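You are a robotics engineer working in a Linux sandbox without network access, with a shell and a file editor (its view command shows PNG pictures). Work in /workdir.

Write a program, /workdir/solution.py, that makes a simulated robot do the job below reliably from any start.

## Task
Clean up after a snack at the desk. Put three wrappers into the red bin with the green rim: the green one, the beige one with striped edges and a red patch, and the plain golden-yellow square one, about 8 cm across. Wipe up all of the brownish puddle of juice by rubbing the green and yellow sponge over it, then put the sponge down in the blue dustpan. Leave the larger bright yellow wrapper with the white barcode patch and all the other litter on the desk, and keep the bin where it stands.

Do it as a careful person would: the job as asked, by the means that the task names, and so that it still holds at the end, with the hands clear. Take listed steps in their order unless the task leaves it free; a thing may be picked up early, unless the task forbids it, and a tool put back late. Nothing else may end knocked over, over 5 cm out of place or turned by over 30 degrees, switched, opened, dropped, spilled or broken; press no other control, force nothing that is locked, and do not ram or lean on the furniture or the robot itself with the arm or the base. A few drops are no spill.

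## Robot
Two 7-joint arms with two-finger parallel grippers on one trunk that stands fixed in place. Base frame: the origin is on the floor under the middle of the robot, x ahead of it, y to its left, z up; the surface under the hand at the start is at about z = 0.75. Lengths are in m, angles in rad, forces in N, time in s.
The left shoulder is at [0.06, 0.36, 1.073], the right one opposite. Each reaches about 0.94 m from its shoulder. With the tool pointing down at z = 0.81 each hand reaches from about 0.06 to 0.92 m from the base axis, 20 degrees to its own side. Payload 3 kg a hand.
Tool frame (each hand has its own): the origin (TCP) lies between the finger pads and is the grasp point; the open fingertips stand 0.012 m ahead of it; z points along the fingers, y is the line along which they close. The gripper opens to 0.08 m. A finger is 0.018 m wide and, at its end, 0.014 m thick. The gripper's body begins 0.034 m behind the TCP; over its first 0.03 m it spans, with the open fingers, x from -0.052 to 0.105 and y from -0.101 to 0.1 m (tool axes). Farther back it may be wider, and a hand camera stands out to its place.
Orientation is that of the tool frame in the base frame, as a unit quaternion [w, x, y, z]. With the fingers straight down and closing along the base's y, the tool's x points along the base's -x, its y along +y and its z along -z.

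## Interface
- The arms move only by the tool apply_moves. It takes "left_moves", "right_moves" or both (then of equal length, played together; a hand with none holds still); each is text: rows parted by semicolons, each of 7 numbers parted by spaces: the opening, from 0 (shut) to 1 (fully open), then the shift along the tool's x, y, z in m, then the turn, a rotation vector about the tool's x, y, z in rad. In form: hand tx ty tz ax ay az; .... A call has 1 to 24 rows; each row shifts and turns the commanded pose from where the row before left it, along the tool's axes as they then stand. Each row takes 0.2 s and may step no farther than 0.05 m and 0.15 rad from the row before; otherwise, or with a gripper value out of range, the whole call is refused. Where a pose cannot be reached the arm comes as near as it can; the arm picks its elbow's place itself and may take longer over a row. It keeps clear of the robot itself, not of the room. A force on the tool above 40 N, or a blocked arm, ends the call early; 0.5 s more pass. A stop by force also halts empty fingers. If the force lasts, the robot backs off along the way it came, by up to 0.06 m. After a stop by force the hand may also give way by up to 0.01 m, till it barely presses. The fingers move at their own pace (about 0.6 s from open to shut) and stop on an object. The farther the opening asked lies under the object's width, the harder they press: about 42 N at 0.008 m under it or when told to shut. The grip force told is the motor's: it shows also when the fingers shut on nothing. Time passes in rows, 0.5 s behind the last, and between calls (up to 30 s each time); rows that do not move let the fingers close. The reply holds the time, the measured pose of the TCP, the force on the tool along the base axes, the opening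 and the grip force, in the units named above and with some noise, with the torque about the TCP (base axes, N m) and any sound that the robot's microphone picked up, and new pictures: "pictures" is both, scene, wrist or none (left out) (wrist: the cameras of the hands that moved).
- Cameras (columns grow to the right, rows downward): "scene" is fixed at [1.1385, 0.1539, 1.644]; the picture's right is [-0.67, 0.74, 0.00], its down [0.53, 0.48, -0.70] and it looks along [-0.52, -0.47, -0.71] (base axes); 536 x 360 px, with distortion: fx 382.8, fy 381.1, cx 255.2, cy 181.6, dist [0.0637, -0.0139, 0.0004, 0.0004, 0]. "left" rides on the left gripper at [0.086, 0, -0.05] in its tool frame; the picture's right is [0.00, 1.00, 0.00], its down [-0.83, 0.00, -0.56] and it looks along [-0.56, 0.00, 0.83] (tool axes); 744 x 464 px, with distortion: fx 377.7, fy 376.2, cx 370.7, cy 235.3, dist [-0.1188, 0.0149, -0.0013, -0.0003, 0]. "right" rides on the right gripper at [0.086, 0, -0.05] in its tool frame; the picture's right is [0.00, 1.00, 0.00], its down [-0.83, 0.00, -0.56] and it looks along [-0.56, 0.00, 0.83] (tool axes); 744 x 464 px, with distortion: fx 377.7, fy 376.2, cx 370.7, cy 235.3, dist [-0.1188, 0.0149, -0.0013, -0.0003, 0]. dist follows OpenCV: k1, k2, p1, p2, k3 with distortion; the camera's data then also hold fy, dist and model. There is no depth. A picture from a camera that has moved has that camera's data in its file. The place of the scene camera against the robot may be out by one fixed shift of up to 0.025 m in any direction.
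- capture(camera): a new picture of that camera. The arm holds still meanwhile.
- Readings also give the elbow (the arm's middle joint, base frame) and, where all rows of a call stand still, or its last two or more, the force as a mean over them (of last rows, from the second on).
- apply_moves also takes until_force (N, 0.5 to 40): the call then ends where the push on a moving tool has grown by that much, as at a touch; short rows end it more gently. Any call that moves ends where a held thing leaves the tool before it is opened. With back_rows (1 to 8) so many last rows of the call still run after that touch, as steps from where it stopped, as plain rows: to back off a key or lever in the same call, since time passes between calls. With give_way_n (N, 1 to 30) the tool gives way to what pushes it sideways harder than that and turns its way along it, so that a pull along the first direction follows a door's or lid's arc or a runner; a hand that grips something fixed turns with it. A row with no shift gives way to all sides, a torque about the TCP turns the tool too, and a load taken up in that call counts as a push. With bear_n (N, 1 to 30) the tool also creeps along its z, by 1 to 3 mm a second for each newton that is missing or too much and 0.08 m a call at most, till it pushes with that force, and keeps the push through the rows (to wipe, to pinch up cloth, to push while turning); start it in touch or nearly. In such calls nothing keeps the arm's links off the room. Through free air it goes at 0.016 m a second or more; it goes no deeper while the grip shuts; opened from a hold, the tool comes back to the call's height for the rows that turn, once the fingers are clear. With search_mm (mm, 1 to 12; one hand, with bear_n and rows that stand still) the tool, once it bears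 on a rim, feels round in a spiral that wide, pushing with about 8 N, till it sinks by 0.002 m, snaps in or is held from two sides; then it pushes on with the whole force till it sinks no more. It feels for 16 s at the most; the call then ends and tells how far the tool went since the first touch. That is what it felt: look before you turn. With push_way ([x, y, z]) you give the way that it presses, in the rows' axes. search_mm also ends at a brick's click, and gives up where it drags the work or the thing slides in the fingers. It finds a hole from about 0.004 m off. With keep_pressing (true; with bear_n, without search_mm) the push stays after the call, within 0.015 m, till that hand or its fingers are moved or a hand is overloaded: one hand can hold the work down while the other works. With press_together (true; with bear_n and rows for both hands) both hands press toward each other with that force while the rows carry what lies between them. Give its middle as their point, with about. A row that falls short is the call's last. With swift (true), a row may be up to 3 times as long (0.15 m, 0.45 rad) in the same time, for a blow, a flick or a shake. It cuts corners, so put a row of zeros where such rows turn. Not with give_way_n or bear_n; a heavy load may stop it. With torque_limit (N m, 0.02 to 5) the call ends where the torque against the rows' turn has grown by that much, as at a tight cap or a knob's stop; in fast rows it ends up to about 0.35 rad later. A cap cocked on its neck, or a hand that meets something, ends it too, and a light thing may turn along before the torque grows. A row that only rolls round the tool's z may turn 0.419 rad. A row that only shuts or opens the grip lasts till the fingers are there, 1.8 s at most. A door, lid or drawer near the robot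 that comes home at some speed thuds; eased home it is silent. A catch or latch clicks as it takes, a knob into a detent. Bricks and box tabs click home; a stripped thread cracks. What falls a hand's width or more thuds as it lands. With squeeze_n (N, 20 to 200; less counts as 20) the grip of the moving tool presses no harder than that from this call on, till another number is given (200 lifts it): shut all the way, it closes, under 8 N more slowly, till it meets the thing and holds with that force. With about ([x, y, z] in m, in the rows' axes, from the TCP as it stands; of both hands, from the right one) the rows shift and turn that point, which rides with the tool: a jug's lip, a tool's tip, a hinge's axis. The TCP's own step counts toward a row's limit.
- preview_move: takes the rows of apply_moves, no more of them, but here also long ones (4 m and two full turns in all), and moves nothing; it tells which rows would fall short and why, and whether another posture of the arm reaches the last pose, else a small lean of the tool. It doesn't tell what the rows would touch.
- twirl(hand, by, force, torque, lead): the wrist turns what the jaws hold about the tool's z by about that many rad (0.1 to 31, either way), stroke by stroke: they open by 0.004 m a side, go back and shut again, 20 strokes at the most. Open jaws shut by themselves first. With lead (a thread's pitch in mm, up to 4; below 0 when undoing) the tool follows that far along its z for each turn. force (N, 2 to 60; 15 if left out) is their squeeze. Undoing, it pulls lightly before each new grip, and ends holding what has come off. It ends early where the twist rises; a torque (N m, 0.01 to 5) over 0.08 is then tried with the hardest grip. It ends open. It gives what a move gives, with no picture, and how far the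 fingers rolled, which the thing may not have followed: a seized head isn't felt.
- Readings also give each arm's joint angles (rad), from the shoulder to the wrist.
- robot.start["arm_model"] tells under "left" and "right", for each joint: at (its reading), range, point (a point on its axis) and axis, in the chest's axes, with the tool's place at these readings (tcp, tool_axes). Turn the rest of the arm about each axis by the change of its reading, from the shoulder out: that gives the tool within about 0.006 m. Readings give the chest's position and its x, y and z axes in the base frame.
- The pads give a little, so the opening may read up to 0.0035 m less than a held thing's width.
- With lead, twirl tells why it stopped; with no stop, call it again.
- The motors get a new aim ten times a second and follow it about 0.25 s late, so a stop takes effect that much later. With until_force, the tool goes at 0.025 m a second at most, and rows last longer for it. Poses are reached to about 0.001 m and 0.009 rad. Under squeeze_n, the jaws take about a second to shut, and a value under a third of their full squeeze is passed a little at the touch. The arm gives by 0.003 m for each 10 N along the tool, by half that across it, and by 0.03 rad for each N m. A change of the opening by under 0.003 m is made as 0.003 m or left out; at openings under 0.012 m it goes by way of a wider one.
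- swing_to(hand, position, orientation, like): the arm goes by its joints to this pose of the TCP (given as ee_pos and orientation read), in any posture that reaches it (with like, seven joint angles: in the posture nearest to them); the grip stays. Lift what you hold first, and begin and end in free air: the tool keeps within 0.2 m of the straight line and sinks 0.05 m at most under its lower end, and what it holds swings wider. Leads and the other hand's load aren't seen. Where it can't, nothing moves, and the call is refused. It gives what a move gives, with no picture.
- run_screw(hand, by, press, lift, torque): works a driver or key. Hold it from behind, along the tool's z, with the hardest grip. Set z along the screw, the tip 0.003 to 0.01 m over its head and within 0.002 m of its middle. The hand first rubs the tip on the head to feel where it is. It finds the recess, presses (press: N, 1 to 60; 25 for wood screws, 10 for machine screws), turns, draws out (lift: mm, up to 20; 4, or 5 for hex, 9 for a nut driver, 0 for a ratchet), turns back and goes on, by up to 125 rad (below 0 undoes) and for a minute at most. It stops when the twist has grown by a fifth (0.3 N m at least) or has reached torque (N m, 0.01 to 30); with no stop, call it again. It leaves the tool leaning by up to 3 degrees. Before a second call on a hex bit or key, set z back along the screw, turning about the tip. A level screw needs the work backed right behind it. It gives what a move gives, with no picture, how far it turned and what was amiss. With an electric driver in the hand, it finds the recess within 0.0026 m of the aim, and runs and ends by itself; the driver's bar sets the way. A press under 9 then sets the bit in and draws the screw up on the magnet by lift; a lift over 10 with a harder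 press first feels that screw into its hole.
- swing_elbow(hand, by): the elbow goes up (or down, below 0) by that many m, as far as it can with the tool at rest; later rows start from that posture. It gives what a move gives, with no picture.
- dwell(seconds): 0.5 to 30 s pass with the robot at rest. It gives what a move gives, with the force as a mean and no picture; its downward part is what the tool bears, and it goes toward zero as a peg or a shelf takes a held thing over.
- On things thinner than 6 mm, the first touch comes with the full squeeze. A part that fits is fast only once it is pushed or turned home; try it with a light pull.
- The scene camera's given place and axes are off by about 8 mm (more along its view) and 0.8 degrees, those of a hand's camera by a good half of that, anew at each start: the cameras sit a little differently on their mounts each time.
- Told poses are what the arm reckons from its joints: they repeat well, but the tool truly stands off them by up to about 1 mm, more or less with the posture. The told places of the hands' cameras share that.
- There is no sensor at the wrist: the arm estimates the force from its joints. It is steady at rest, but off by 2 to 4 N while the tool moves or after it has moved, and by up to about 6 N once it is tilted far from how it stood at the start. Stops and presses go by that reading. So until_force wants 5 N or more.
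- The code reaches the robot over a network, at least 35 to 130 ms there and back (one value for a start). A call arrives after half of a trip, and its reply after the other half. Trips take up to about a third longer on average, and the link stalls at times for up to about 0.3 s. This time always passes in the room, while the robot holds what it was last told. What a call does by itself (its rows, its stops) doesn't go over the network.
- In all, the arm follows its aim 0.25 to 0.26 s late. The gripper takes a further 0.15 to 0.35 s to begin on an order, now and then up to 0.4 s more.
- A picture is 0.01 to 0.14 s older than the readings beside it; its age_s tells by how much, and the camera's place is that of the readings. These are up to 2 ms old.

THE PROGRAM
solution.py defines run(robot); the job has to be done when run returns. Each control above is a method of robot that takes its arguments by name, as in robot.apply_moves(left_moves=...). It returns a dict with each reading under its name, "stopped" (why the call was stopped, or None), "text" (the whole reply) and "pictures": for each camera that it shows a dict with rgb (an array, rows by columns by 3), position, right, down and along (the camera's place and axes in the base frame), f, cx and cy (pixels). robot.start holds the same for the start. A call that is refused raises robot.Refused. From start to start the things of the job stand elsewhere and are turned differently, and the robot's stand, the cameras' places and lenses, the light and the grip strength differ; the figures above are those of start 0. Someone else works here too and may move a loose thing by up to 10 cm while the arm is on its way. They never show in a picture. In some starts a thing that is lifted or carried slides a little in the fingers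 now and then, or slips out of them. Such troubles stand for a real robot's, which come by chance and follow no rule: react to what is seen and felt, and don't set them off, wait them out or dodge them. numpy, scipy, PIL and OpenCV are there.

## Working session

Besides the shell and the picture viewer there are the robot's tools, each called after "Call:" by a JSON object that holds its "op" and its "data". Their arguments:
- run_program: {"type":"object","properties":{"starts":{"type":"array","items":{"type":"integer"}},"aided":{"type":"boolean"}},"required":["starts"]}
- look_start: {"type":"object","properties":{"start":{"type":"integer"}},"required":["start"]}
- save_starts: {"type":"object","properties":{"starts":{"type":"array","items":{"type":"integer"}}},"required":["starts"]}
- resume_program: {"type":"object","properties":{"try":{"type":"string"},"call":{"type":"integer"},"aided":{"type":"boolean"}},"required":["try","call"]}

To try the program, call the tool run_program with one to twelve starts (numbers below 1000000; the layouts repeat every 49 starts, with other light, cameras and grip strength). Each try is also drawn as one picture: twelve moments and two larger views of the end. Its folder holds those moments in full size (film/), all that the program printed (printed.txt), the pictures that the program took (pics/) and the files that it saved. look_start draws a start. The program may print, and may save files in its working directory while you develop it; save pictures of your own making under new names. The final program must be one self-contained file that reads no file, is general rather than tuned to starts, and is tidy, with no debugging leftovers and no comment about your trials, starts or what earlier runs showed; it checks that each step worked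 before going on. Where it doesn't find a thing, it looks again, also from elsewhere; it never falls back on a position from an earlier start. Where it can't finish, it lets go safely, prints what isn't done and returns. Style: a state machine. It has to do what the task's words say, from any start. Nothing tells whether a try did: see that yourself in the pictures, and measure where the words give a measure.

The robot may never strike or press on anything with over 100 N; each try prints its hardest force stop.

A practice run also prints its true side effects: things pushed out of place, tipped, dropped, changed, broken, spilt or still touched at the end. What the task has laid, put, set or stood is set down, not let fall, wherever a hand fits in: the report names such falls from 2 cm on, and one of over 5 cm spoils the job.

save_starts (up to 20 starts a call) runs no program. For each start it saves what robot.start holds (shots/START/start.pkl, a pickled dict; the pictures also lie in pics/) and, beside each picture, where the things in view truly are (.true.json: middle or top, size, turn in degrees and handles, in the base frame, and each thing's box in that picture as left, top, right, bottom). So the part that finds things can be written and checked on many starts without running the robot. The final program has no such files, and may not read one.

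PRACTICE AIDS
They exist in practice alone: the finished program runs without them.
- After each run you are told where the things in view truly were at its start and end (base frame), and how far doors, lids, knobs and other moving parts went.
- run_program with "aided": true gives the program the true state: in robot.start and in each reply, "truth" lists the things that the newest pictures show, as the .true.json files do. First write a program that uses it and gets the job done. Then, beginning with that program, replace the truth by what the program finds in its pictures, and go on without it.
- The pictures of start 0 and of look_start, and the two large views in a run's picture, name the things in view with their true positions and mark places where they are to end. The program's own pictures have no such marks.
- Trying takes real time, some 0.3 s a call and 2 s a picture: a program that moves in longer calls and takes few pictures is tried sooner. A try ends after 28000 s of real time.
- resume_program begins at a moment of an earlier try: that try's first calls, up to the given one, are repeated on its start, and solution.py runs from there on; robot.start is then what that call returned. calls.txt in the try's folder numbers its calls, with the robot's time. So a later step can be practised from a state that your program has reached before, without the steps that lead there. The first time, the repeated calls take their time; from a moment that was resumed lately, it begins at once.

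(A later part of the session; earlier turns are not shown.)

```bash
cd /workdir; cat dev/p2_see.py
```

```text
# -------------------------------------------------------------------------------------- sight

UNSEEN, PLAIN, BARE, RED, GREEN, TEAL, YELLOW, BEIGE, BROWN, BLUE, PINK, PALE = range(12)

# Hue (degrees), saturation and brightness once the bare desk has been made white.
COLOURS = [
    (BEIGE, (25, 75), (0.13, 0.42), (0.95, 9)),
    (BEIGE, (25, 110), (0.06, 0.42), (1.25, 9)),
    (RED, (335, 372), (0.45, 1), (0.10, 9)),
    (GREEN, (85, 162), (0.24, 1), (0.15, 9)),
    (TEAL, (162, 194), (0.20, 1), (0.35, 9)),
    (YELLOW, (38, 72), (0.42, 1), (0.45, 9)),
    (BROWN, (17, 38), (0.33, 1), (0.45, 9)),
    (BLUE, (194, 230), (0.34, 1), (0.25, 9)),
    (PINK, (295, 340), (0.24, 0.6), (0.90, 9)),
]

# A chart is a picture redrawn on a level plane: its rows run along x, its columns along y.
CELL = 0.002
CHART_ORIGIN = np.array([0.1, -0.9])
CHART = CHART_ORIGIN + CELL * np.stack(np.mgrid[:600, :750], axis=-1).astype(np.float32)


def disc(radius):
    size = 2 * int(round(radius / CELL)) + 1
    return cv2.getStructuringElement(cv2.MORPH_ELLIPSE, (size, size))


def grown(mask, radius):
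    return cv2.dilate(mask.astype(np.uint8), disc(radius)) > 0


def shrunk(mask, radius):
    return cv2.erode(mask.astype(np.uint8), disc(radius)) > 0


def blobs(mask, least_area):
    """The connected parts of a chart mask, the largest first."""
    _, index, stats, _ = cv2.connectedComponentsWithStats(mask.astype(np.uint8))
    areas = stats[1:, cv2.CC_STAT_AREA] * CELL ** 2
    return [index == k + 1 for k in np.argsort(-areas) if areas[k] >= least_area]


def convex(mask):
    hull = np.zeros(mask.shape, np.uint8)
    cv2.fillConvexPoly(hull, cv2.convexHull(cv2.findNonZero(mask.astype(np.uint8))), 1)
    return hull > 0


def corners(low, high):
    return np.stack(combinations(*zip(low, high)), axis=1)


class View:
    """One picture of a hand camera, its pixels labelled by colour."""

    def __init__(self, picture, opening, load=None):
        self.camera = picture
        self.eye = np.array(picture["position"], float)
        self.rgb = cv2.GaussianBlur(picture["rgb"].astype(np.float32), (0, 0), 0.8) + 1
        self.free = self._free_of_hand(opening, load)
        grey = self.rgb.mean(axis=2)
        spread = cv2.blur(grey ** 2, (9, 9)) - cv2.blur(grey, (9, 9)) ** 2
        self.smooth = spread < (0.05 * grey) ** 2 + 4
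        self.hsv = self.labels = None
        self._lookup = {}

    def _free_of_hand(self, opening, load):
        """The pixels that neither the fingers nor what they hold can cover."""
        inner = opening / 2 - 0.006
        shapes = [np.vstack([
            corners([-0.014, side * inner, -0.012], [0.014, side * (inner + 0.026), 0.017]),
            corners([-0.014, side * inner, -0.034], [0.014, side * (inner + 0.042), -0.015])])
            for side in (-1, 1)]
        if load is not None:
            shapes.append(load.outline(0.006))
        sine, cosine = np.sin(CAMERA_SLANT), np.cos(CAMERA_SLANT)
        to_camera = np.array([[0, 1, 0], [-cosine, 0, -sine], [-sine, 0, cosine]])
        free = np.ones(self.rgb.shape[:2], np.uint8)
        for shape in shapes:
            outline = self._pixels((shape - CAMERA_PLACE) @ to_camera.T)
            cv2.fillConvexPoly(free, cv2.convexHull(outline.astype(np.int32)), 0)
        return free > 0

    def _pixels(self, local):
        k1, k2, p1, p2, k3 = (float(k) for k in self.camera["dist"])
        depth = np.maximum(local[..., 2], 1e-3)
        x, y = np.clip(local[..., 0] / depth, -2, 2), np.clip(local[..., 1] / depth, -2, 2)
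        r2 = x * x + y * y
        scale = np.maximum(1 + r2 * (k1 + r2 * (k2 + r2 * k3)), 0.7)
        across = x * scale + 2 * p1 * x * y + p2 * (r2 + 2 * x * x)
        down = y * scale + p1 * (r2 + 2 * y * y) + 2 * p2 * x * y
        return np.stack([self.camera["cx"] + self.camera["f"] * across,
                         self.camera["cy"] + self.camera["fy"] * down], axis=-1)

    def chart(self, image, z=DESK):
        """A pixel image redrawn on the plane at height z, 0 where the picture does not reach."""
        if z not in self._lookup:
            axes = np.array([self.camera[k] for k in ("right", "down", "along")], np.float32)
            local = ((CHART - self.eye[:2].astype(np.float32)) @ axes[:, :2].T
                     + np.float32(z - self.eye[2]) * axes[:, 2])
            pixels = self._pixels(local).astype(np.float32)
            pixels[local[..., 2] < 0.02] = -10
            self._lookup[z] = pixels
        if image.dtype == bool:
            return self.chart(image.astype(np.uint8), z) > 0
        return cv2.remap(image, self._lookup[z], None, cv2.INTER_NEAREST)

    def label(self, desk_colour):
        self.hsv = cv2.cvtColor(self.rgb / np.float32(desk_colour), cv2.COLOR_RGB2HSV)
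        hue, saturation, value = cv2.split(self.hsv)
        self.labels = np.full(hue.shape, PLAIN, np.uint8)
        self.labels[value > 1.25] = PALE
        self.labels[self.smooth & (saturation < 0.14) & (value > 0.68) & (value < 1.6)] = BARE
        for colour, hues, saturations, values in COLOURS:
            self.labels[((hue - hues[0]) % 360 < hues[1] - hues[0])
                        & (saturation > saturations[0]) & (saturation <= saturations[1])
                        & (value > values[0]) & (value < values[1])] = colour
        self.labels[~self.free] = UNSEEN

    def behind(self, centre, radius, bottom, top):
        """The part of the desk's chart that an upright cylinder covers or hides."""
        rays = CHART - self.eye[:2].astype(np.float32)
        to_centre = (centre[:2] - self.eye[:2]).astype(np.float32)
        first, last = ((self.eye[2] - z) / (self.eye[2] - DESK) for z in (top, bottom))
        share = np.clip(rays @ to_centre / ((rays * rays).sum(axis=2) + 1e-9), max(first, 0), last)
        return (np.linalg.norm(rays * share[..., None] - to_centre, axis=2) < radius) & (last > 0)


class Fit:
    """Matches a model, a list of convex parts with their colours, against a chart."""

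    def __init__(self, view, labels, z, seed, span):
        corner = np.maximum(((seed[:2] - span - CHART_ORIGIN) / CELL).astype(int), 0)
        size = int(2 * span / CELL)
        self.window = np.s_[corner[0]:corner[0] + size, corner[1]:corner[1] + size]
        self.origin = CHART_ORIGIN + corner * CELL
        self.labels, self.eye, self.z = labels[self.window], view.eye, z
        self.seen = self.labels != UNSEEN

    def draw(self, parts, pose):
        canvas = np.zeros(self.labels.shape, np.uint8)
        cosine, sine = np.cos(pose[2]), np.sin(pose[2])
        for points, colour in parts:
            level = points[:, :2] @ [[cosine, sine], [-sine, cosine]] + pose[:2] - self.eye[:2]
            stretch = (self.eye[2] - self.z) / np.maximum(self.eye[2] - points[:, 2:], 0.01)
            cells = (self.eye[:2] + level * stretch - self.origin)[:, ::-1] / CELL
            cv2.fillConvexPoly(canvas, cv2.convexHull(np.int32(cells * 16)), colour, shift=4)
        return canvas

    def tally(self, parts, pose):
        """How many cells agree with the model, how many are in view, and how many it has."""
        canvas = self.draw(parts, pose)
        coloured = canvas > PLAIN
        return (np.count_nonzero(coloured & (canvas == self.labels)),
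                np.count_nonzero(coloured & self.seen), np.count_nonzero(coloured))

    def cost(self, parts, pose):
        agree, in_view, _ = self.tally(parts, pose)
        return in_view - 2 * agree

    def best(self, parts, starts, keep=3):
        """The best pose, the share of the model that agrees, and the share that is in view."""
        def refine(pose):
            simplex = np.vstack([pose, pose + np.diag([0.012, 0.012, 0.15])])
            return optimize.minimize(lambda p: self.cost(parts, p), pose, method="Nelder-Mead",
                                     options={"initial_simplex": simplex, "xatol": 1e-3,
                                              "fatol": 1, "maxfev": 150})

        starts = sorted(starts, key=lambda pose: self.cost(parts, pose))[:keep]
        pose = refine(min(map(refine, starts), key=lambda found: found.fun).x).x
        agree, in_view, whole = self.tally(parts, pose)
        return pose, agree / max(in_view, 1), in_view / max(whole, 1)

    def silhouette(self, parts, pose):
        mask = np.zeros(CHART.shape[:2], bool)
        mask[self.window] = self.draw(parts, pose) > 0
        return mask


@dataclass
class Sighting:
    """Where a thing was seen; `doubt` grows with the range and with how much of it was hidden."""
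    centre: np.ndarray
    doubt: float
    whole: bool = True
    yaw: float = 0.0
    half: np.ndarray = None
    mask: np.ndarray = field(default=None, repr=False)


def sighting(view, centre, share_seen, **more):
    reach = np.linalg.norm(centre - view.eye)
    doubt = 0.002 + 0.012 * reach ** 2 / (view.eye[2] - centre[2]) + 0.03 * (1 - share_seen)
    return Sighting(centre, doubt, share_seen > 0.9, **more)


def starts_around(seed, offsets, yaws):
    x, y, yaw = combinations(offsets, offsets, yaws)
    return list(np.stack([seed[0] + x, seed[1] + y, yaw], axis=1))


def find_bin(view):
    if view.eye[2] < BIN_TOP + 0.07:
        return None
    labels = view.chart(view.labels, BIN_TOP)
    radii = np.hypot(*np.mgrid[-30:31, -30:31]) * 2 * CELL
    rim, mouth = (radii > BIN_MOUTH) & (radii < BIN_RIM), radii < BIN_MOUTH
    match = sum(cv2.filter2D(np.float32(labels[::2, ::2] == colour), -1, shape / shape.sum())
                for colour, shape in ((GREEN, rim), (RED, mouth)))
    if match.max() < 0.7:
        return None
    seed = CHART[::2, ::2][np.unravel_index(match.argmax(), match.shape)]
    circles = [(0.072, DESK), (0.095, BIN_TOP - 0.028), (BIN_RIM, BIN_TOP - 0.026),
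               (0.108, BIN_TOP - 0.005), (BIN_MOUTH, BIN_TOP - 0.005)]
    foot, neck, skirt, crown, inner = (ring((0, 0), r, z, 0.02) for r, z in circles)
    parts = [(np.vstack([foot, neck]), RED), (np.vstack([skirt, crown]), GREEN), (inner, RED)]
    fit = Fit(view, labels, BIN_TOP, seed, 0.16)
    pose, agreement, share = fit.best(parts, starts_around(seed, [0.0], [0.0]))
    if agreement < 0.7 or share < 0.4:
        return None
    return sighting(view, at_height(pose, BIN_TOP), share)


def find_tumbler(view):
    """The tall tumbler, by its pink cap."""
    if view.eye[2] < CAP_HEIGHT + 0.12:
        return None
    labels = view.chart(view.labels, CAP_HEIGHT)
    for cap in blobs(shrunk(labels == PINK, 0.006), 0.0002):
        if cap.sum() * CELL ** 2 < 0.004 and (labels[grown(cap, 0.06)] == TEAL).sum() > 40:
            share = np.mean(labels[grown(cap, 0.02)] != UNSEEN)
            return sighting(view, at_height(CHART[cap].mean(axis=0), CAP_HEIGHT), share)
    return None


def find_rail(view):
    """The rail along the desk's back, by the straight lower edge of the reddish board above it."""
    if view.eye[2] < RAIL_TOP + 0.25:
        return None
    labels = view.chart(view.labels, RAIL_TOP)
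    redness = view.chart(np.log(view.rgb[..., 0] / view.rgb[..., 1]), RAIL_TOP)
    plain = np.isin(labels, (PLAIN, BARE, BEIGE, PALE))[::2, ::2]
    points, redness = CHART[::2, ::2][plain], redness[::2, ::2][plain]
    best = (0.1, None)
    for yaw in np.linspace(-0.3, 0.3, 31):
        rows = ((points @ heading(yaw)[:2] + 0.5) / (2 * CELL)).astype(int)
        count, total = (ndimage.uniform_filter1d(np.bincount(rows, weights, 500).astype(float), 5)
                        for weights in (None, redness))
        mean = total / np.maximum(count, 1)
        step = np.where(np.minimum(count[6:], count[:-6]) > 60, mean[6:] - mean[:-6], 0)
        if step.max() > best[0]:
            edge = points[np.abs(rows - step.argmax() - 3) <= 1].mean(axis=0)
            front = at_height(edge, RAIL_TOP) - 0.042 * heading(yaw)
            best = (step.max(), sighting(view, front, 1.0, yaw=yaw))
    return best[1]


def pan_parts():
    (x, y), floor, top = PAN_HALF, DESK + PAN_FLOOR, DESK + PAN_WALL
    sides = [np.array([[-x, s, DESK], [-x, s, DESK + 0.008], [x - 0.028, s, top], [x, s, top],
                       [x, s, DESK]]) for s in (-y, y)]
    parts = [corners([-x + PAN_LIP, -y, floor], [x, y, floor]), corners([x, -y, DESK], [x, y, top]),
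             corners([x, -0.008, top - 0.019], [x + PAN_HANDLE, 0.008, top - 0.004]), *sides]
    return [(points, BLUE) for points in parts]


def find_pan(view, labels):
    for blob in blobs(shrunk(labels == BLUE, 0.004), 0.004)[:2]:
        seed = CHART[blob].mean(axis=0)
        fit = Fit(view, labels, DESK, seed, 0.26)
        starts = starts_around(seed, [-0.03, 0, 0.03], np.arange(0, 2 * np.pi, np.pi / 12))
        pose, agreement, share = fit.best(pan_parts(), starts, keep=6)
        mask = fit.silhouette(pan_parts(), pose)
        if agreement > 0.6 and share > 0.5 and mask[blob].mean() > 0.85:
            return sighting(view, at_height(pose, DESK), share, yaw=pose[2], mask=mask)
    return None


def sponge_models():
    """The sponge lying green side up, green side down, and on its long edge."""
    (x, y, z), pad = SPONGE_HALF, 0.007
    top = DESK + 2 * z
    upright = [(corners([-x, -y, DESK], [x, y, top]), YELLOW),
               (corners([-x, -y, top - pad], [x, y, top]), GREEN)]
    flipped = [(corners([-x, -y, DESK], [x, y, DESK + pad]), GREEN),
               (corners([-x, -y, DESK + pad], [x, y, top]), YELLOW)]
    foam = (corners([-x, -z, DESK], [x, z - pad, DESK + 2 * y]), YELLOW)
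    scourer = (corners([-x, z - pad, DESK], [x, z, DESK + 2 * y]), GREEN)
    on_edge = SPONGE_HALF[[0, 2, 1]]
    return [(upright, SPONGE_HALF), (flipped, SPONGE_HALF),
            ([foam, scourer], on_edge), ([scourer, foam], on_edge)]


def find_sponge(view, labels):
    """The sponge is the box of its size whose faces are evenly coloured, unlike crumpled foil."""
    labels = np.where((labels == BEIGE) & view.chart(view.hsv[..., 1] > 0.26), YELLOW, labels)
    coloured = np.isin(labels, (GREEN, YELLOW))
    even = coloured & view.chart(view.smooth)
    best = (0.0, None)
    for blob in blobs(shrunk(even, 0.004), 0.0005)[:3]:
        seed = CHART[blob].mean(axis=0)
        fit = Fit(view, labels, DESK, seed, 0.14)
        under = seed + (view.eye[:2] - seed) * 2 * SPONGE_HALF[2] / (view.eye[2] - DESK)
        starts = starts_around(under, [-0.012, 0, 0.012], np.arange(0, 2 * np.pi, np.pi / 8))
        for parts, half in sponge_models():
            pose, agreement, share = fit.best(parts, starts, keep=2)
            mask = fit.silhouette(parts, pose)
            fringe = grown(mask, 0.010) & ~grown(mask, 0.004) & (labels != UNSEEN)
            quality = agreement - 0.5 * coloured[fringe].sum() / max(fringe.sum(), 1)
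            if quality > max(best[0], 0.72) and share > 0.6:
                best = (quality, sighting(view, at_height(pose, DESK + half[2]), share,
                                          yaw=pose[2], half=half, mask=mask))
            if quality > 0.85 and share > 0.6:
                return best[1]
    return best[1]


def flat_sighting(view, labels, mask):
    share = 1 - 2 * np.mean(labels[grown(mask, 0.006) & ~mask] == UNSEEN)
    centre = CHART[mask].mean(axis=0)
    centre += (view.eye[:2] - centre) * 0.005 / (view.eye[2] - DESK)
    return sighting(view, at_height(centre, DESK), share, mask=mask)


def patches(view, labels, colours, gap):
    """Flat patches of these colours, bridged over gaps, each with its area."""
    mask = shrunk(grown(np.isin(labels, colours), gap), gap)
    for blob in blobs(grown(shrunk(mask, 0.004), 0.004), 0.001):
        yield flat_sighting(view, labels, convex(blob)), convex(blob).sum() * CELL ** 2


def find_flat_things(view, labels):
    """The wrappers and the puddle. The two yellow wrappers differ in length."""
    found = {}
    saturation = view.chart(view.hsv[..., 1].copy())
    for thing, area in patches(view, labels, (GREEN,), 0.006):
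        if 0.0018 < area < 0.0052 and thing.whole:
            found.setdefault("green wrapper", thing)
    for thing, area in patches(view, labels, (YELLOW,), 0.004):
        length = max(cv2.minAreaRect(np.float32(CHART[thing.mask]))[1])
        if length > 0.1:
            if 0.0066 < area < 0.013:
                found.setdefault("large wrapper", thing)
        elif area > 0.0024 and thing.whole and np.median(saturation[thing.mask]) > 0.6:
            found.setdefault("golden wrapper", thing)
    for ground in ((BEIGE, PALE), (BEIGE,)):
        for thing, area in patches(view, labels, (TEAL, RED, *ground), 0.008):
            teal, red, beige = (np.mean(labels[thing.mask] == c) for c in (TEAL, RED, BEIGE))
            marks = sum((0.015 < teal < 0.4, 0.015 < red < 0.4, beige > 0.2))
            if 0.003 < area < 0.013 and marks >= 2:
                found.setdefault("beige wrapper", thing)
    for thing, area in patches(view, labels, (BROWN,), 0.002):
        if area < 0.02 and np.mean(labels[thing.mask] == BROWN) > 0.7:
            found.setdefault("puddle", thing)
    return found


def bin_contents(view, mouth):
    """The area of each colour that shows through the bin's mouth."""
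    inside = level_distance(CHART, mouth) < BIN_MOUTH - 0.014
    return np.bincount(view.chart(view.labels, BIN_TOP)[inside], minlength=PALE + 1) * CELL ** 2


def juice_left(view, labels, stain):
    """Where a stain's place is still browner than the desk around it, and what was not in view."""
    visible = shrunk(labels != UNSEEN, 0.004)
    around = grown(stain.mask, 0.035) & ~grown(stain.mask, 0.012) & (labels == BARE)
    if not around.any():
        return np.zeros_like(visible), stain.mask
    brownness = cv2.blur(view.chart(np.log(view.rgb[..., 0] / view.rgb[..., 2])), (3, 3))
    film = (brownness > np.median(brownness[around]) + 0.04) & visible & grown(stain.mask, 0.012)
    return grown(shrunk(film, 0.004), 0.004), stain.mask & ~visible


class Scene:
    """What is known of the desk, kept up to date from every picture."""

    def __init__(self):
        self.things = {}
        self.bare = np.zeros(CHART.shape[:2], bool)
        self.desk_colour = {}

    def take_in(self, side, picture, opening, load=None):
        """Reads a picture; returns the view and the things that it shows."""
        view = View(picture, opening, load)
        view.label(self._desk_colour(side, view))
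        seen = {}
        self._note(seen, "bin", find_bin(view))
        self._note(seen, "tumbler", find_tumbler(view))
        if "rail" not in self.things:
            self._note(seen, "rail", find_rail(view))
        labels = self.desk_chart(view)
        self._note(seen, "dustpan", find_pan(view, labels))
        if "dustpan" in seen and seen["dustpan"].whole:
            self._note(seen, "rail", find_rail(view))
        if load is None:
            self._take_in_small_things(view, labels, seen)
        return view, seen

    def _take_in_small_things(self, view, labels, seen):
        """Only with an empty hand: a load could be taken for something on the desk."""
        self.bare |= shrunk(labels == BARE, 0.01)
        self._note(seen, "sponge", find_sponge(view, labels))
        if "sponge" in seen:
            labels[grown(seen["sponge"].mask, 0.004)] = PLAIN
        large = self.things.get("large wrapper")
        for name, thing in find_flat_things(view, labels).items():
            on_large = large is not None and level_distance(thing.centre, large.centre) < 0.045
            if not (name == "golden wrapper" and on_large):
                self._note(seen, name, thing)

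    def _desk_colour(self, side, view):
        """The colour of the bare desk in this picture, which stands for the light's colour."""
        colours = view.chart(view.rgb)
        usable = view.chart(view.smooth & view.free)
        if not self.bare.any():
            usable &= level_distance(CHART, view.eye + 0.25 * heading(0.0)) < 0.25
        else:
            usable &= self.bare
        if side in self.desk_colour:
            ratio = np.log(colours[usable] / self.desk_colour[side])
            usable[usable] = (np.ptp(ratio, axis=1) < 0.25) & (np.abs(ratio[:, 1]) < 0.6)
        if usable.sum() * CELL ** 2 > 0.004:
            colour = np.median(colours[usable], axis=0)
            self.desk_colour.setdefault(side, colour)
            return colour
        return self.desk_colour.get(side, np.median(view.rgb[view.smooth], axis=0))

    def _note(self, seen, name, thing):
        """A sighting replaces the older one if it is surer, or if the thing has moved."""
        if thing is None:
            return
        seen[name], old = thing, self.things.get(name)
        moved = (old is not None and name not in ("rail", "tumbler")
                 and level_distance(old.centre, thing.centre) > old.doubt + thing.doubt)
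        if old is None or moved or thing.doubt <= old.doubt:
            self.things[name] = thing

    def bare_now(self):
        """The part of the desk that was seen bare and that nothing has come to lie on since."""
        masks = [thing.mask for thing in self.things.values() if thing.mask is not None]
        return self.bare & ~np.any(masks, axis=0)

    def desk_chart(self, view):
        """The colour labels on the desk's plane, without what the tall things hide."""
        labels = view.chart(view.labels)
        for name, *cylinder in (("bin", 0.088, DESK, BIN_TOP), ("bin", 0.101, DESK + 0.08, BIN_TOP),
                                ("bin", BIN_RIM + 0.006, BIN_TOP - 0.035, BIN_TOP),
                                ("tumbler", 0.07, DESK, CAP_HEIGHT + 0.04)):
            if name in self.things:
                labels[view.behind(self.things[name].centre, *cylinder)] = UNSEEN
        if "rail" in self.things:
            rail = self.things["rail"]
            ahead = heading(rail.yaw)[:2]
            gap = (rail.centre[:2] - view.eye[:2]) @ ahead
            stretch = (view.eye[2] - DESK) / max(view.eye[2] - DESK - 0.057, 0.01)
            labels[(CHART - view.eye[:2]) @ ahead > min(gap * stretch, gap + 0.1)] = UNSEEN
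        return labels
```

```bash
cd /workdir; cat dev/p3_kin.py dev/p5_arm.py dev/p9_dev.py
```

```text
# --------------------------------------------------------------------------------- kinematics

@dataclass
class Postures:
    """A batch of joint angles, with where they put the joints and the tool."""
    angles: np.ndarray
    joints: np.ndarray
    axes: np.ndarray
    position: np.ndarray
    rotation: np.ndarray


class Kinematics:
    LEAST_ELBOW_BEND = 0.62
    JOINT_MARGIN = 0.06

    def __init__(self, start, side):
        model = start["arm_model"][side]
        chest, frame = np.array(start["chest position"]), np.array(start["chest axes"])
        self.rest = np.array(model["at"])
        self.low, self.high = np.array(model["range"]).T
        self.low, self.high = self.low + self.JOINT_MARGIN, self.high - self.JOINT_MARGIN
        self.low[3] = self.LEAST_ELBOW_BEND
        self.points = chest + np.array(model["point"]) @ frame
        self.axes = np.array(model["axis"]) @ frame
        self.axes /= np.linalg.norm(self.axes, axis=1, keepdims=True)
        self.tcp = chest + np.array(model["tcp"]) @ frame
        self.tool = (np.array(model["tool_axes"]) @ frame).T
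        self.shoulder = self.points[0]
        self.sense = np.sign(self.axes[0, 2])

    def yaw_at(self, position, roll):
        """About the yaw that the hand has at this place with its last joint at `roll`."""
        return bearing(position - self.shoulder) - self.sense * roll

    def forward(self, angles):
        angles = np.atleast_2d(angles)
        rotation, shift = np.tile(np.eye(3), (len(angles), 1, 1)), np.zeros((len(angles), 3))
        joints, axes = [], []
        for point, axis, angle in zip(self.points, self.axes, (angles - self.rest).T):
            joints.append(rotation @ point + shift)
            axes.append(rotation @ axis)
            rotation = rotation @ turned(angle[:, None] * axis)
            shift = joints[-1] - rotation @ point
        return Postures(angles, np.stack(joints, 1), np.stack(axes, 1),
                        rotation @ self.tcp + shift, rotation @ self.tool)

    def solve(self, pose):
        """Elbow-up postures for a batch of poses, and by how much each falls short."""
        position, rotation = pose[:, :3], tool_axes(pose)
        aim = bearing(wrist_of(pose) - self.shoulder)
        far = np.clip((level_distance(position, self.shoulder) - 0.35) / 0.45, 0, 1)
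        angles = np.stack([self.sense * aim, 0.9 * far, 0 * far, 2.6 - 1.5 * far, 0 * far,
                           0.5 + 0.5 * far, self.sense * (aim - pose[:, 3])], axis=1)
        for _ in range(12):
            now = self.forward(np.clip(angles, self.low, self.high))
            twist = Rotation.from_matrix(rotation @ now.rotation.transpose(0, 2, 1)).as_rotvec()
            error = np.hstack([position - now.position, 0.3 * twist])
            columns = np.concatenate([np.cross(now.axes, now.position[:, None] - now.joints),
                                      0.3 * now.axes], axis=2)
            for _ in range(2):
                normal = columns.transpose(0, 2, 1) @ columns + 1e-4 * np.eye(6)
                step = (columns @ np.linalg.solve(normal, error[..., None]))[..., 0]
                stuck = (((now.angles <= self.low) & (step < 0))
                         | ((now.angles >= self.high) & (step > 0)))
                columns = columns * ~stuck[..., None]
            angles = now.angles + step / np.maximum(1, np.abs(step).max(axis=1)[:, None] / 0.35)
        return now, np.linalg.norm(error, axis=1)


def wrist_of(pose):
    return pose[:, :3] - WRIST_BEHIND_TCP * tool_axes(pose)[:, :, 2]


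def hand_boxes(opening):
    """The fingers, then the hand, its camera and the wrist, as boxes in the tool frame."""
    tips, knuckles = opening / 2 + 0.014, opening / 2 + 0.028
    return np.array([
        [[-0.009, -tips, -0.012], [0.009, tips, FINGERTIP]],
        [[-0.010, -knuckles, -0.034], [0.010, knuckles, -0.012]],
        [[-0.021, -0.104, -0.060], [0.021, 0.104, -0.034]],
        [[-0.030, -0.104, -0.125], [0.030, 0.104, -0.060]],
        [[-0.056, -0.018, -0.092], [-0.020, 0.018, -0.046]],
        [[0.020, -0.016, -0.100], [0.110, 0.016, -0.049]],
        [[-0.042, 0.000, -0.160], [0.042, 0.100, -0.100]],
        [[-0.046, -0.046, -0.290], [0.046, 0.046, -0.100]]])


@dataclass
class Load:
    """What a hand holds, as a box in the tool frame that may be dented by `give`."""
    name: str
    centre: np.ndarray
    axes: np.ndarray
    half: np.ndarray
    give: float

    def outline(self, margin):
        return self.centre + corners(-self.half - margin, self.half + margin) @ self.axes.T

    def clearance(self, pose, points):
        rotation = tool_axes(pose)
        return box_clearance(pose[:, :3] + rotation @ self.centre, rotation @ self.axes,
                             [[-self.half, self.half]], points)


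def near(points, places, margin):
    inside = (points > places.min(axis=0) - margin) & (points < places.max(axis=0) + margin)
    return points[inside.all(axis=1)].astype(np.float32)


def box_clearance(position, rotation, boxes, points):
    """For each frame, the least distance from its boxes to the points, negative inside a box."""
    least = np.full(len(position), 1.0)
    boxes = np.asarray(boxes, np.float32)
    for at in range(0, len(position), 40):
        part = slice(at, at + 40)
        outline = np.einsum("nij,kj->nki", rotation[part], corners(boxes[:, 0].min(axis=0),
                                                                   boxes[:, 1].max(axis=0)))
        close = near(points, (position[part, None] + outline).reshape(-1, 3), 0.06)
        offsets = (close - position[part, None].astype(np.float32)).transpose(0, 2, 1)
        local = rotation[part].transpose(0, 2, 1).astype(np.float32) @ offsets
        for low, high in boxes[..., None]:
            gap = np.maximum(low - local, local - high)
            outside = np.square(np.maximum(gap, 0)).sum(axis=1).min(axis=1, initial=1.0)
            inside = gap.max(axis=1).min(axis=1, initial=0.0)
            least[part] = np.minimum(least[part], np.sqrt(outside) + inside)
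    return least


def segment_clearance(start, end, points):
    """For each segment, its least distance to the points."""
    points = near(points, np.vstack([start, end]), 0.12)
    direction = end - start
    squared = (direction * direction).sum(axis=1, keepdims=True)
    reach = direction @ points.T - (direction * start).sum(axis=1, keepdims=True)
    share = np.clip(reach / squared, 0, 1)
    squares = distance.cdist(start, points, "sqeuclidean") - share * (2 * reach - share * squared)
    return np.sqrt(np.maximum(squares.min(axis=1, initial=1.0), 0))


def hand_clearance(pose, opening, points):
    """For each pose, the least distance from the hand to the points and its body to the desk."""
    boxes, rotation = hand_boxes(opening), tool_axes(pose)
    heights = (rotation[:, None, None, 2] * boxes[2:]).min(axis=2).sum(axis=2).min(axis=1)
    return np.minimum(box_clearance(pose[:, :3], rotation, boxes, points),
                      pose[:, 2] + heights - DESK)


def link_clearance(postures, points):
    """For each posture, the least distance from the forearm and the wrist to the points."""
    elbow, wrist, side = postures.joints[:, 3], postures.joints[:, 5], postures.axes[:, 5]
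    column = postures.position - WRIST_BEHIND_TCP * postures.rotation[:, :, 2]
    capsules = [(wrist, column, 0.058), (wrist, wrist + 0.085 * side, 0.050),
                (wrist, elbow, 0.055), (wrist + 0.085 * side, elbow + 0.02 * side, 0.045)]
    return np.min([segment_clearance(start, end, points) - radius
                   for start, end, radius in capsules], axis=0)


# ------------------------------------------------------------------------------------- motion

MOST_ROWS = 24


class Arm:
    """One arm with its hand: where it is, what it holds, and its moves."""

    def __init__(self, robot, side):
        self.robot, self.side, self.reading = robot, side, robot.start
        self.kinematics = Kinematics(robot.start, side)
        self.opening = FULL_OPENING
        self.load = None
        shoulder = self.kinematics.shoulder
        self.rest = poses([shoulder[0] + 0.32, 1.2 * shoulder[1], DESK + 0.45], 0.0)

    def read(self, name):
        return np.array(self.reading[f"{self.side}_{name}"], float)

    @property
    def rotation(self):
        return Rotation.from_quat(np.roll(self.read("orientation"), -1)).as_matrix()

    @property
    def pose(self):
        position, fingers = self.read("ee_pos"), self.rotation[:, 2]
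        lean = fingers[:2] / np.sinc(np.arccos(min(-fingers[2], 1.0)) / np.pi)
        upright = tool_axes(np.r_[position, 0.0, lean])
        about = self.kinematics.yaw_at(position, self.read("joint angles")[6])
        yaw = about + wrapped(np.arctan2(upright[:, 0] @ self.rotation[:, 1],
                                         upright[:, 1] @ self.rotation[:, 1]) - about)
        return np.r_[position, yaw, lean]

    def holds(self):
        """Whether something keeps the fingers from closing as far as they were told."""
        if self.opening > 0:
            return self.read("grasp_force") > 1.5
        return self.read("gripper_width") > 0.0003

    def play(self, path, **options):
        """Runs one row for each pose of the path; returns why it was stopped, if it was."""
        position, rotation, rows = self.read("ee_pos"), self.rotation, []
        for pose, axes in zip(path, tool_axes(np.asarray(path))):
            row = [self.opening / FULL_OPENING, *rotation.T @ (pose[:3] - position),
                   *Rotation.from_matrix(rotation.T @ axes).as_rotvec()]
            rows.append(" ".join(f"{value:.5f}" for value in row))
            position, rotation = pose[:3], axes
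        moves = {f"{self.side}_moves": "; ".join(rows)}
        self.reading = self.robot.apply_moves(**moves, pictures="none", **options)
        return self.reading["stopped"]

    def steps_to(self, goal, step):
        change = goal - self.pose
        count = max(np.linalg.norm(change[:3]) / step,
                    (abs(change[3]) + np.linalg.norm(change[4:])) / 0.13)
        return np.linspace(self.pose, goal, int(count) + 2)[1:]

    def follow(self, path):
        """Plays a path, and makes sure that nothing was in its way and the load is still there."""
        stopped = self.play(path)
        if self.load is not None and not self.holds():
            raise Trouble(f"the {self.load.name} slipped out")
        if stopped and "left the tool" not in stopped:
            raise Trouble(f"the arm was stopped: {stopped}")

    def move(self, goal, step):
        """Goes straight to a pose in rows of this length."""
        misses = 0
        while misses < 3:
            path = self.steps_to(goal, step)
            self.follow(path[:MOST_ROWS])
            if spans(self.pose, goal) < 0.006:
                return
            misses += len(path) <= MOST_ROWS or spans(self.pose, path[MOST_ROWS - 1]) > 0.02
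        raise Trouble("the arm fell short")

    def hop(self, height):
        self.move(raised(self.pose, height), 0.015)

    def travel(self, goal, berth):
        for pose in route(self, goal, berth):
            tight = berth.clearance(np.linspace(self.pose, pose, 20)).min() < 0.025
            self.move(pose, 0.02 if tight else 0.035)

    def touch_down(self, expected, beyond, force=5):
        """Sinks till it feels resistance, `beyond` the pose at most; returns how far over it."""
        heights = np.r_[np.arange(0.1, 0.004, -0.005), np.arange(0.003, -beyond - 0.001, -0.0015)]
        for _ in range(3):
            path = [raised(expected, h) for h in heights if expected[2] + h < self.pose[2] - 0.0005]
            stopped = path and self.play(path[:MOST_ROWS], until_force=force)
            if not stopped or self.pose[2] < expected[2] + 0.003:
                break
        return self.pose[2] - expected[2]

    def set_fingers(self, opening, **options):
        self.opening = opening
        for _ in range(3):
            before = self.read("gripper_width")
            stopped = self.play([self.pose] * 2, **options)
            width = self.read("gripper_width")
            if not stopped and min(abs(width - before), abs(width - opening)) < 0.005:
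                break

    def let_go(self, opening=FULL_OPENING):
        self.load = None
        self.set_fingers(opening)

    def picture(self):
        return self.robot.capture(camera=self.side)["pictures"][self.side]




# ======================= development logging (not part of the final file) =======================
import json as _json, time as _time, traceback as _tb
_log = open('log.txt', 'w')
def _say(*a):
    print(*a, file=_log, flush=True)
_NM = {'bin':'red bin','sponge':'sponge','green wrapper':'pea snack wrapper','golden wrapper':'toffee wrapper','beige wrapper':'cake wrapper','dustpan':'desk dustpan','tumbler':'pink star cap','large wrapper':'wafer wrapper'}
_T = {}; _job = []; _calls = [0]; _now = [0.0]
def _f(v, d=3): return '[' + ' '.join(f'{x:.{d}f}' for x in np.ravel(v)) + ']'
def _truth(rep):
    t = rep.get('truth')
    if t is None: return
    if isinstance(t, dict) and 'things' in t: t = t['things']
    for x in t:
        old = _T.get(x['name'])
        held = _job and any(a.load is not None and _NM[a.load.name] == x['name'] for a in _job[0].arms)
        if old is not None and not held and np.linalg.norm(np.subtract(old['centre'], x['centre'])) > 0.003:
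            _say('      TRUTH', x['name'], _f(old['centre']), '->', _f(x['centre']))
        _T[x['name']] = x
class _Robot:
    def __init__(s, r): s.r = r; s.start = r.start; s.Refused = r.Refused; _truth(r.start)
    def apply_moves(s, **kw):
        _calls[0] += 1
        rep = s.r.apply_moves(**kw); _truth(rep); _now[0] = rep['time']
        side = 'left' if 'left_moves' in kw else 'right'
        job = _job[0]; arm = job.arms[side == 'left']
        old, arm.reading = arm.reading, rep
        pts = travelling(arm, job.scene, 0).points; P = arm.kinematics.forward(arm.read('joint angles'))
        Q, _ = arm.kinematics.solve(arm.pose[None])
        opts = {k: v for k, v in kw.items() if k not in ('pictures', side + '_moves')}
        _say('   #%d t%.1f %s n%d' % (_calls[0], rep['time'], side[0], kw[side + '_moves'].count(';') + 1), _f(arm.pose), 'F', _f(arm.read('ft_force'), 0), 'w%.4f g%.0f' % (arm.read('gripper_width'), arm.read('grasp_force')),
             'clr %.0f/%.0f/%.0f' % tuple(1000 * min(0.099, c[0]) for c in (hand_clearance(arm.pose[None], arm.opening, pts), link_clearance(P, pts), link_clearance(Q, pts))),
             'q', _f(arm.read('joint angles'), 1), opts or '', (rep['stopped'] or '').replace('the force on the tool ','').split('(the read')[0].split('; the comm')[0].replace(' (%s hand)'%side,'').replace('changed by as much as was asked','touch'), *[l for l in rep['text'].split('\n') if 'sound' in l or 'short' in l])
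        arm.reading = old
        return rep
    def capture(s, **kw):
        _calls[0] += 1
        rep = s.r.capture(**kw); _truth(rep); return rep
    def __getattr__(s, name):
        def call(**kw):
            _calls[0] += 1; rep = getattr(s.r, name)(**kw); _say('   #%d' % _calls[0], name, kw, rep.get('stopped')); return rep
        return call
_take_in = Scene.take_in
def _logged_take_in(self, side, picture, opening, load=None):
    view, seen = _take_in(self, side, picture, opening, load)
    out = []
    for n, t in seen.items():
        e = ''
        if _NM.get(n) in _T:
            c = np.array(_T[_NM[n]]['centre'])
            if n == 'dustpan': c = c - 0.05 * heading(np.radians(_T[_NM[n]]['yaw']))
            e = ' e%.0f' % (1000 * level_distance(c, t.centre))
        out.append('%s%s%s%s' % (n.split()[0], _f(t.centre[:2]), e, '' if t.whole else ' part'))
    _say('  LOOK #%d' % _calls[0], side, 'eye', _f(view.eye, 2), '|', ', '.join(out))
    return view, seen
Scene.take_in = _logged_take_in
def _wrap_plan(name):
    f = globals()[name]
    def g(arm, *a, **k):
        t = _time.process_time(); p = f(arm, *a, **k)
        if not (name == 'plan_stow' and a[3][0] != a[3][1]): _say('  %s %s cost %.1f' % (name, arm.side[0], p.cost), _f(p.pose), {k: round(float(v), 3) for k, v in p.values.items()}, '%.1fs' % (_time.process_time() - t))
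        return p
    globals()[name] = g
for _n in [n for n in list(globals()) if n.startswith('plan_')]: _wrap_plan(_n)
def _wrap_state(name):
    f = getattr(Cleanup, name)
    def g(self):
        if name != 'choose': _say(name.upper(), self.job, 't%.0f' % _now[0])
        try:
            return f(self)
        except Exception as e:
            _say('!! TROUBLE', name, repr(e)); raise
        finally:
            if getattr(self, 'debug', None) is not None: _say('  DEBUG', self.debug); self.debug = None
    setattr(Cleanup, name, g)
for _s in State:
    if _s is not State.DONE: _wrap_state(_s.name.lower())
def run(robot):
    job = Cleanup(_Robot(robot)); _job.append(job)
    job.run()
    print('t=%.0f calls=%d cpu=%.0f' % (_now[0], _calls[0], _time.process_time()))
```

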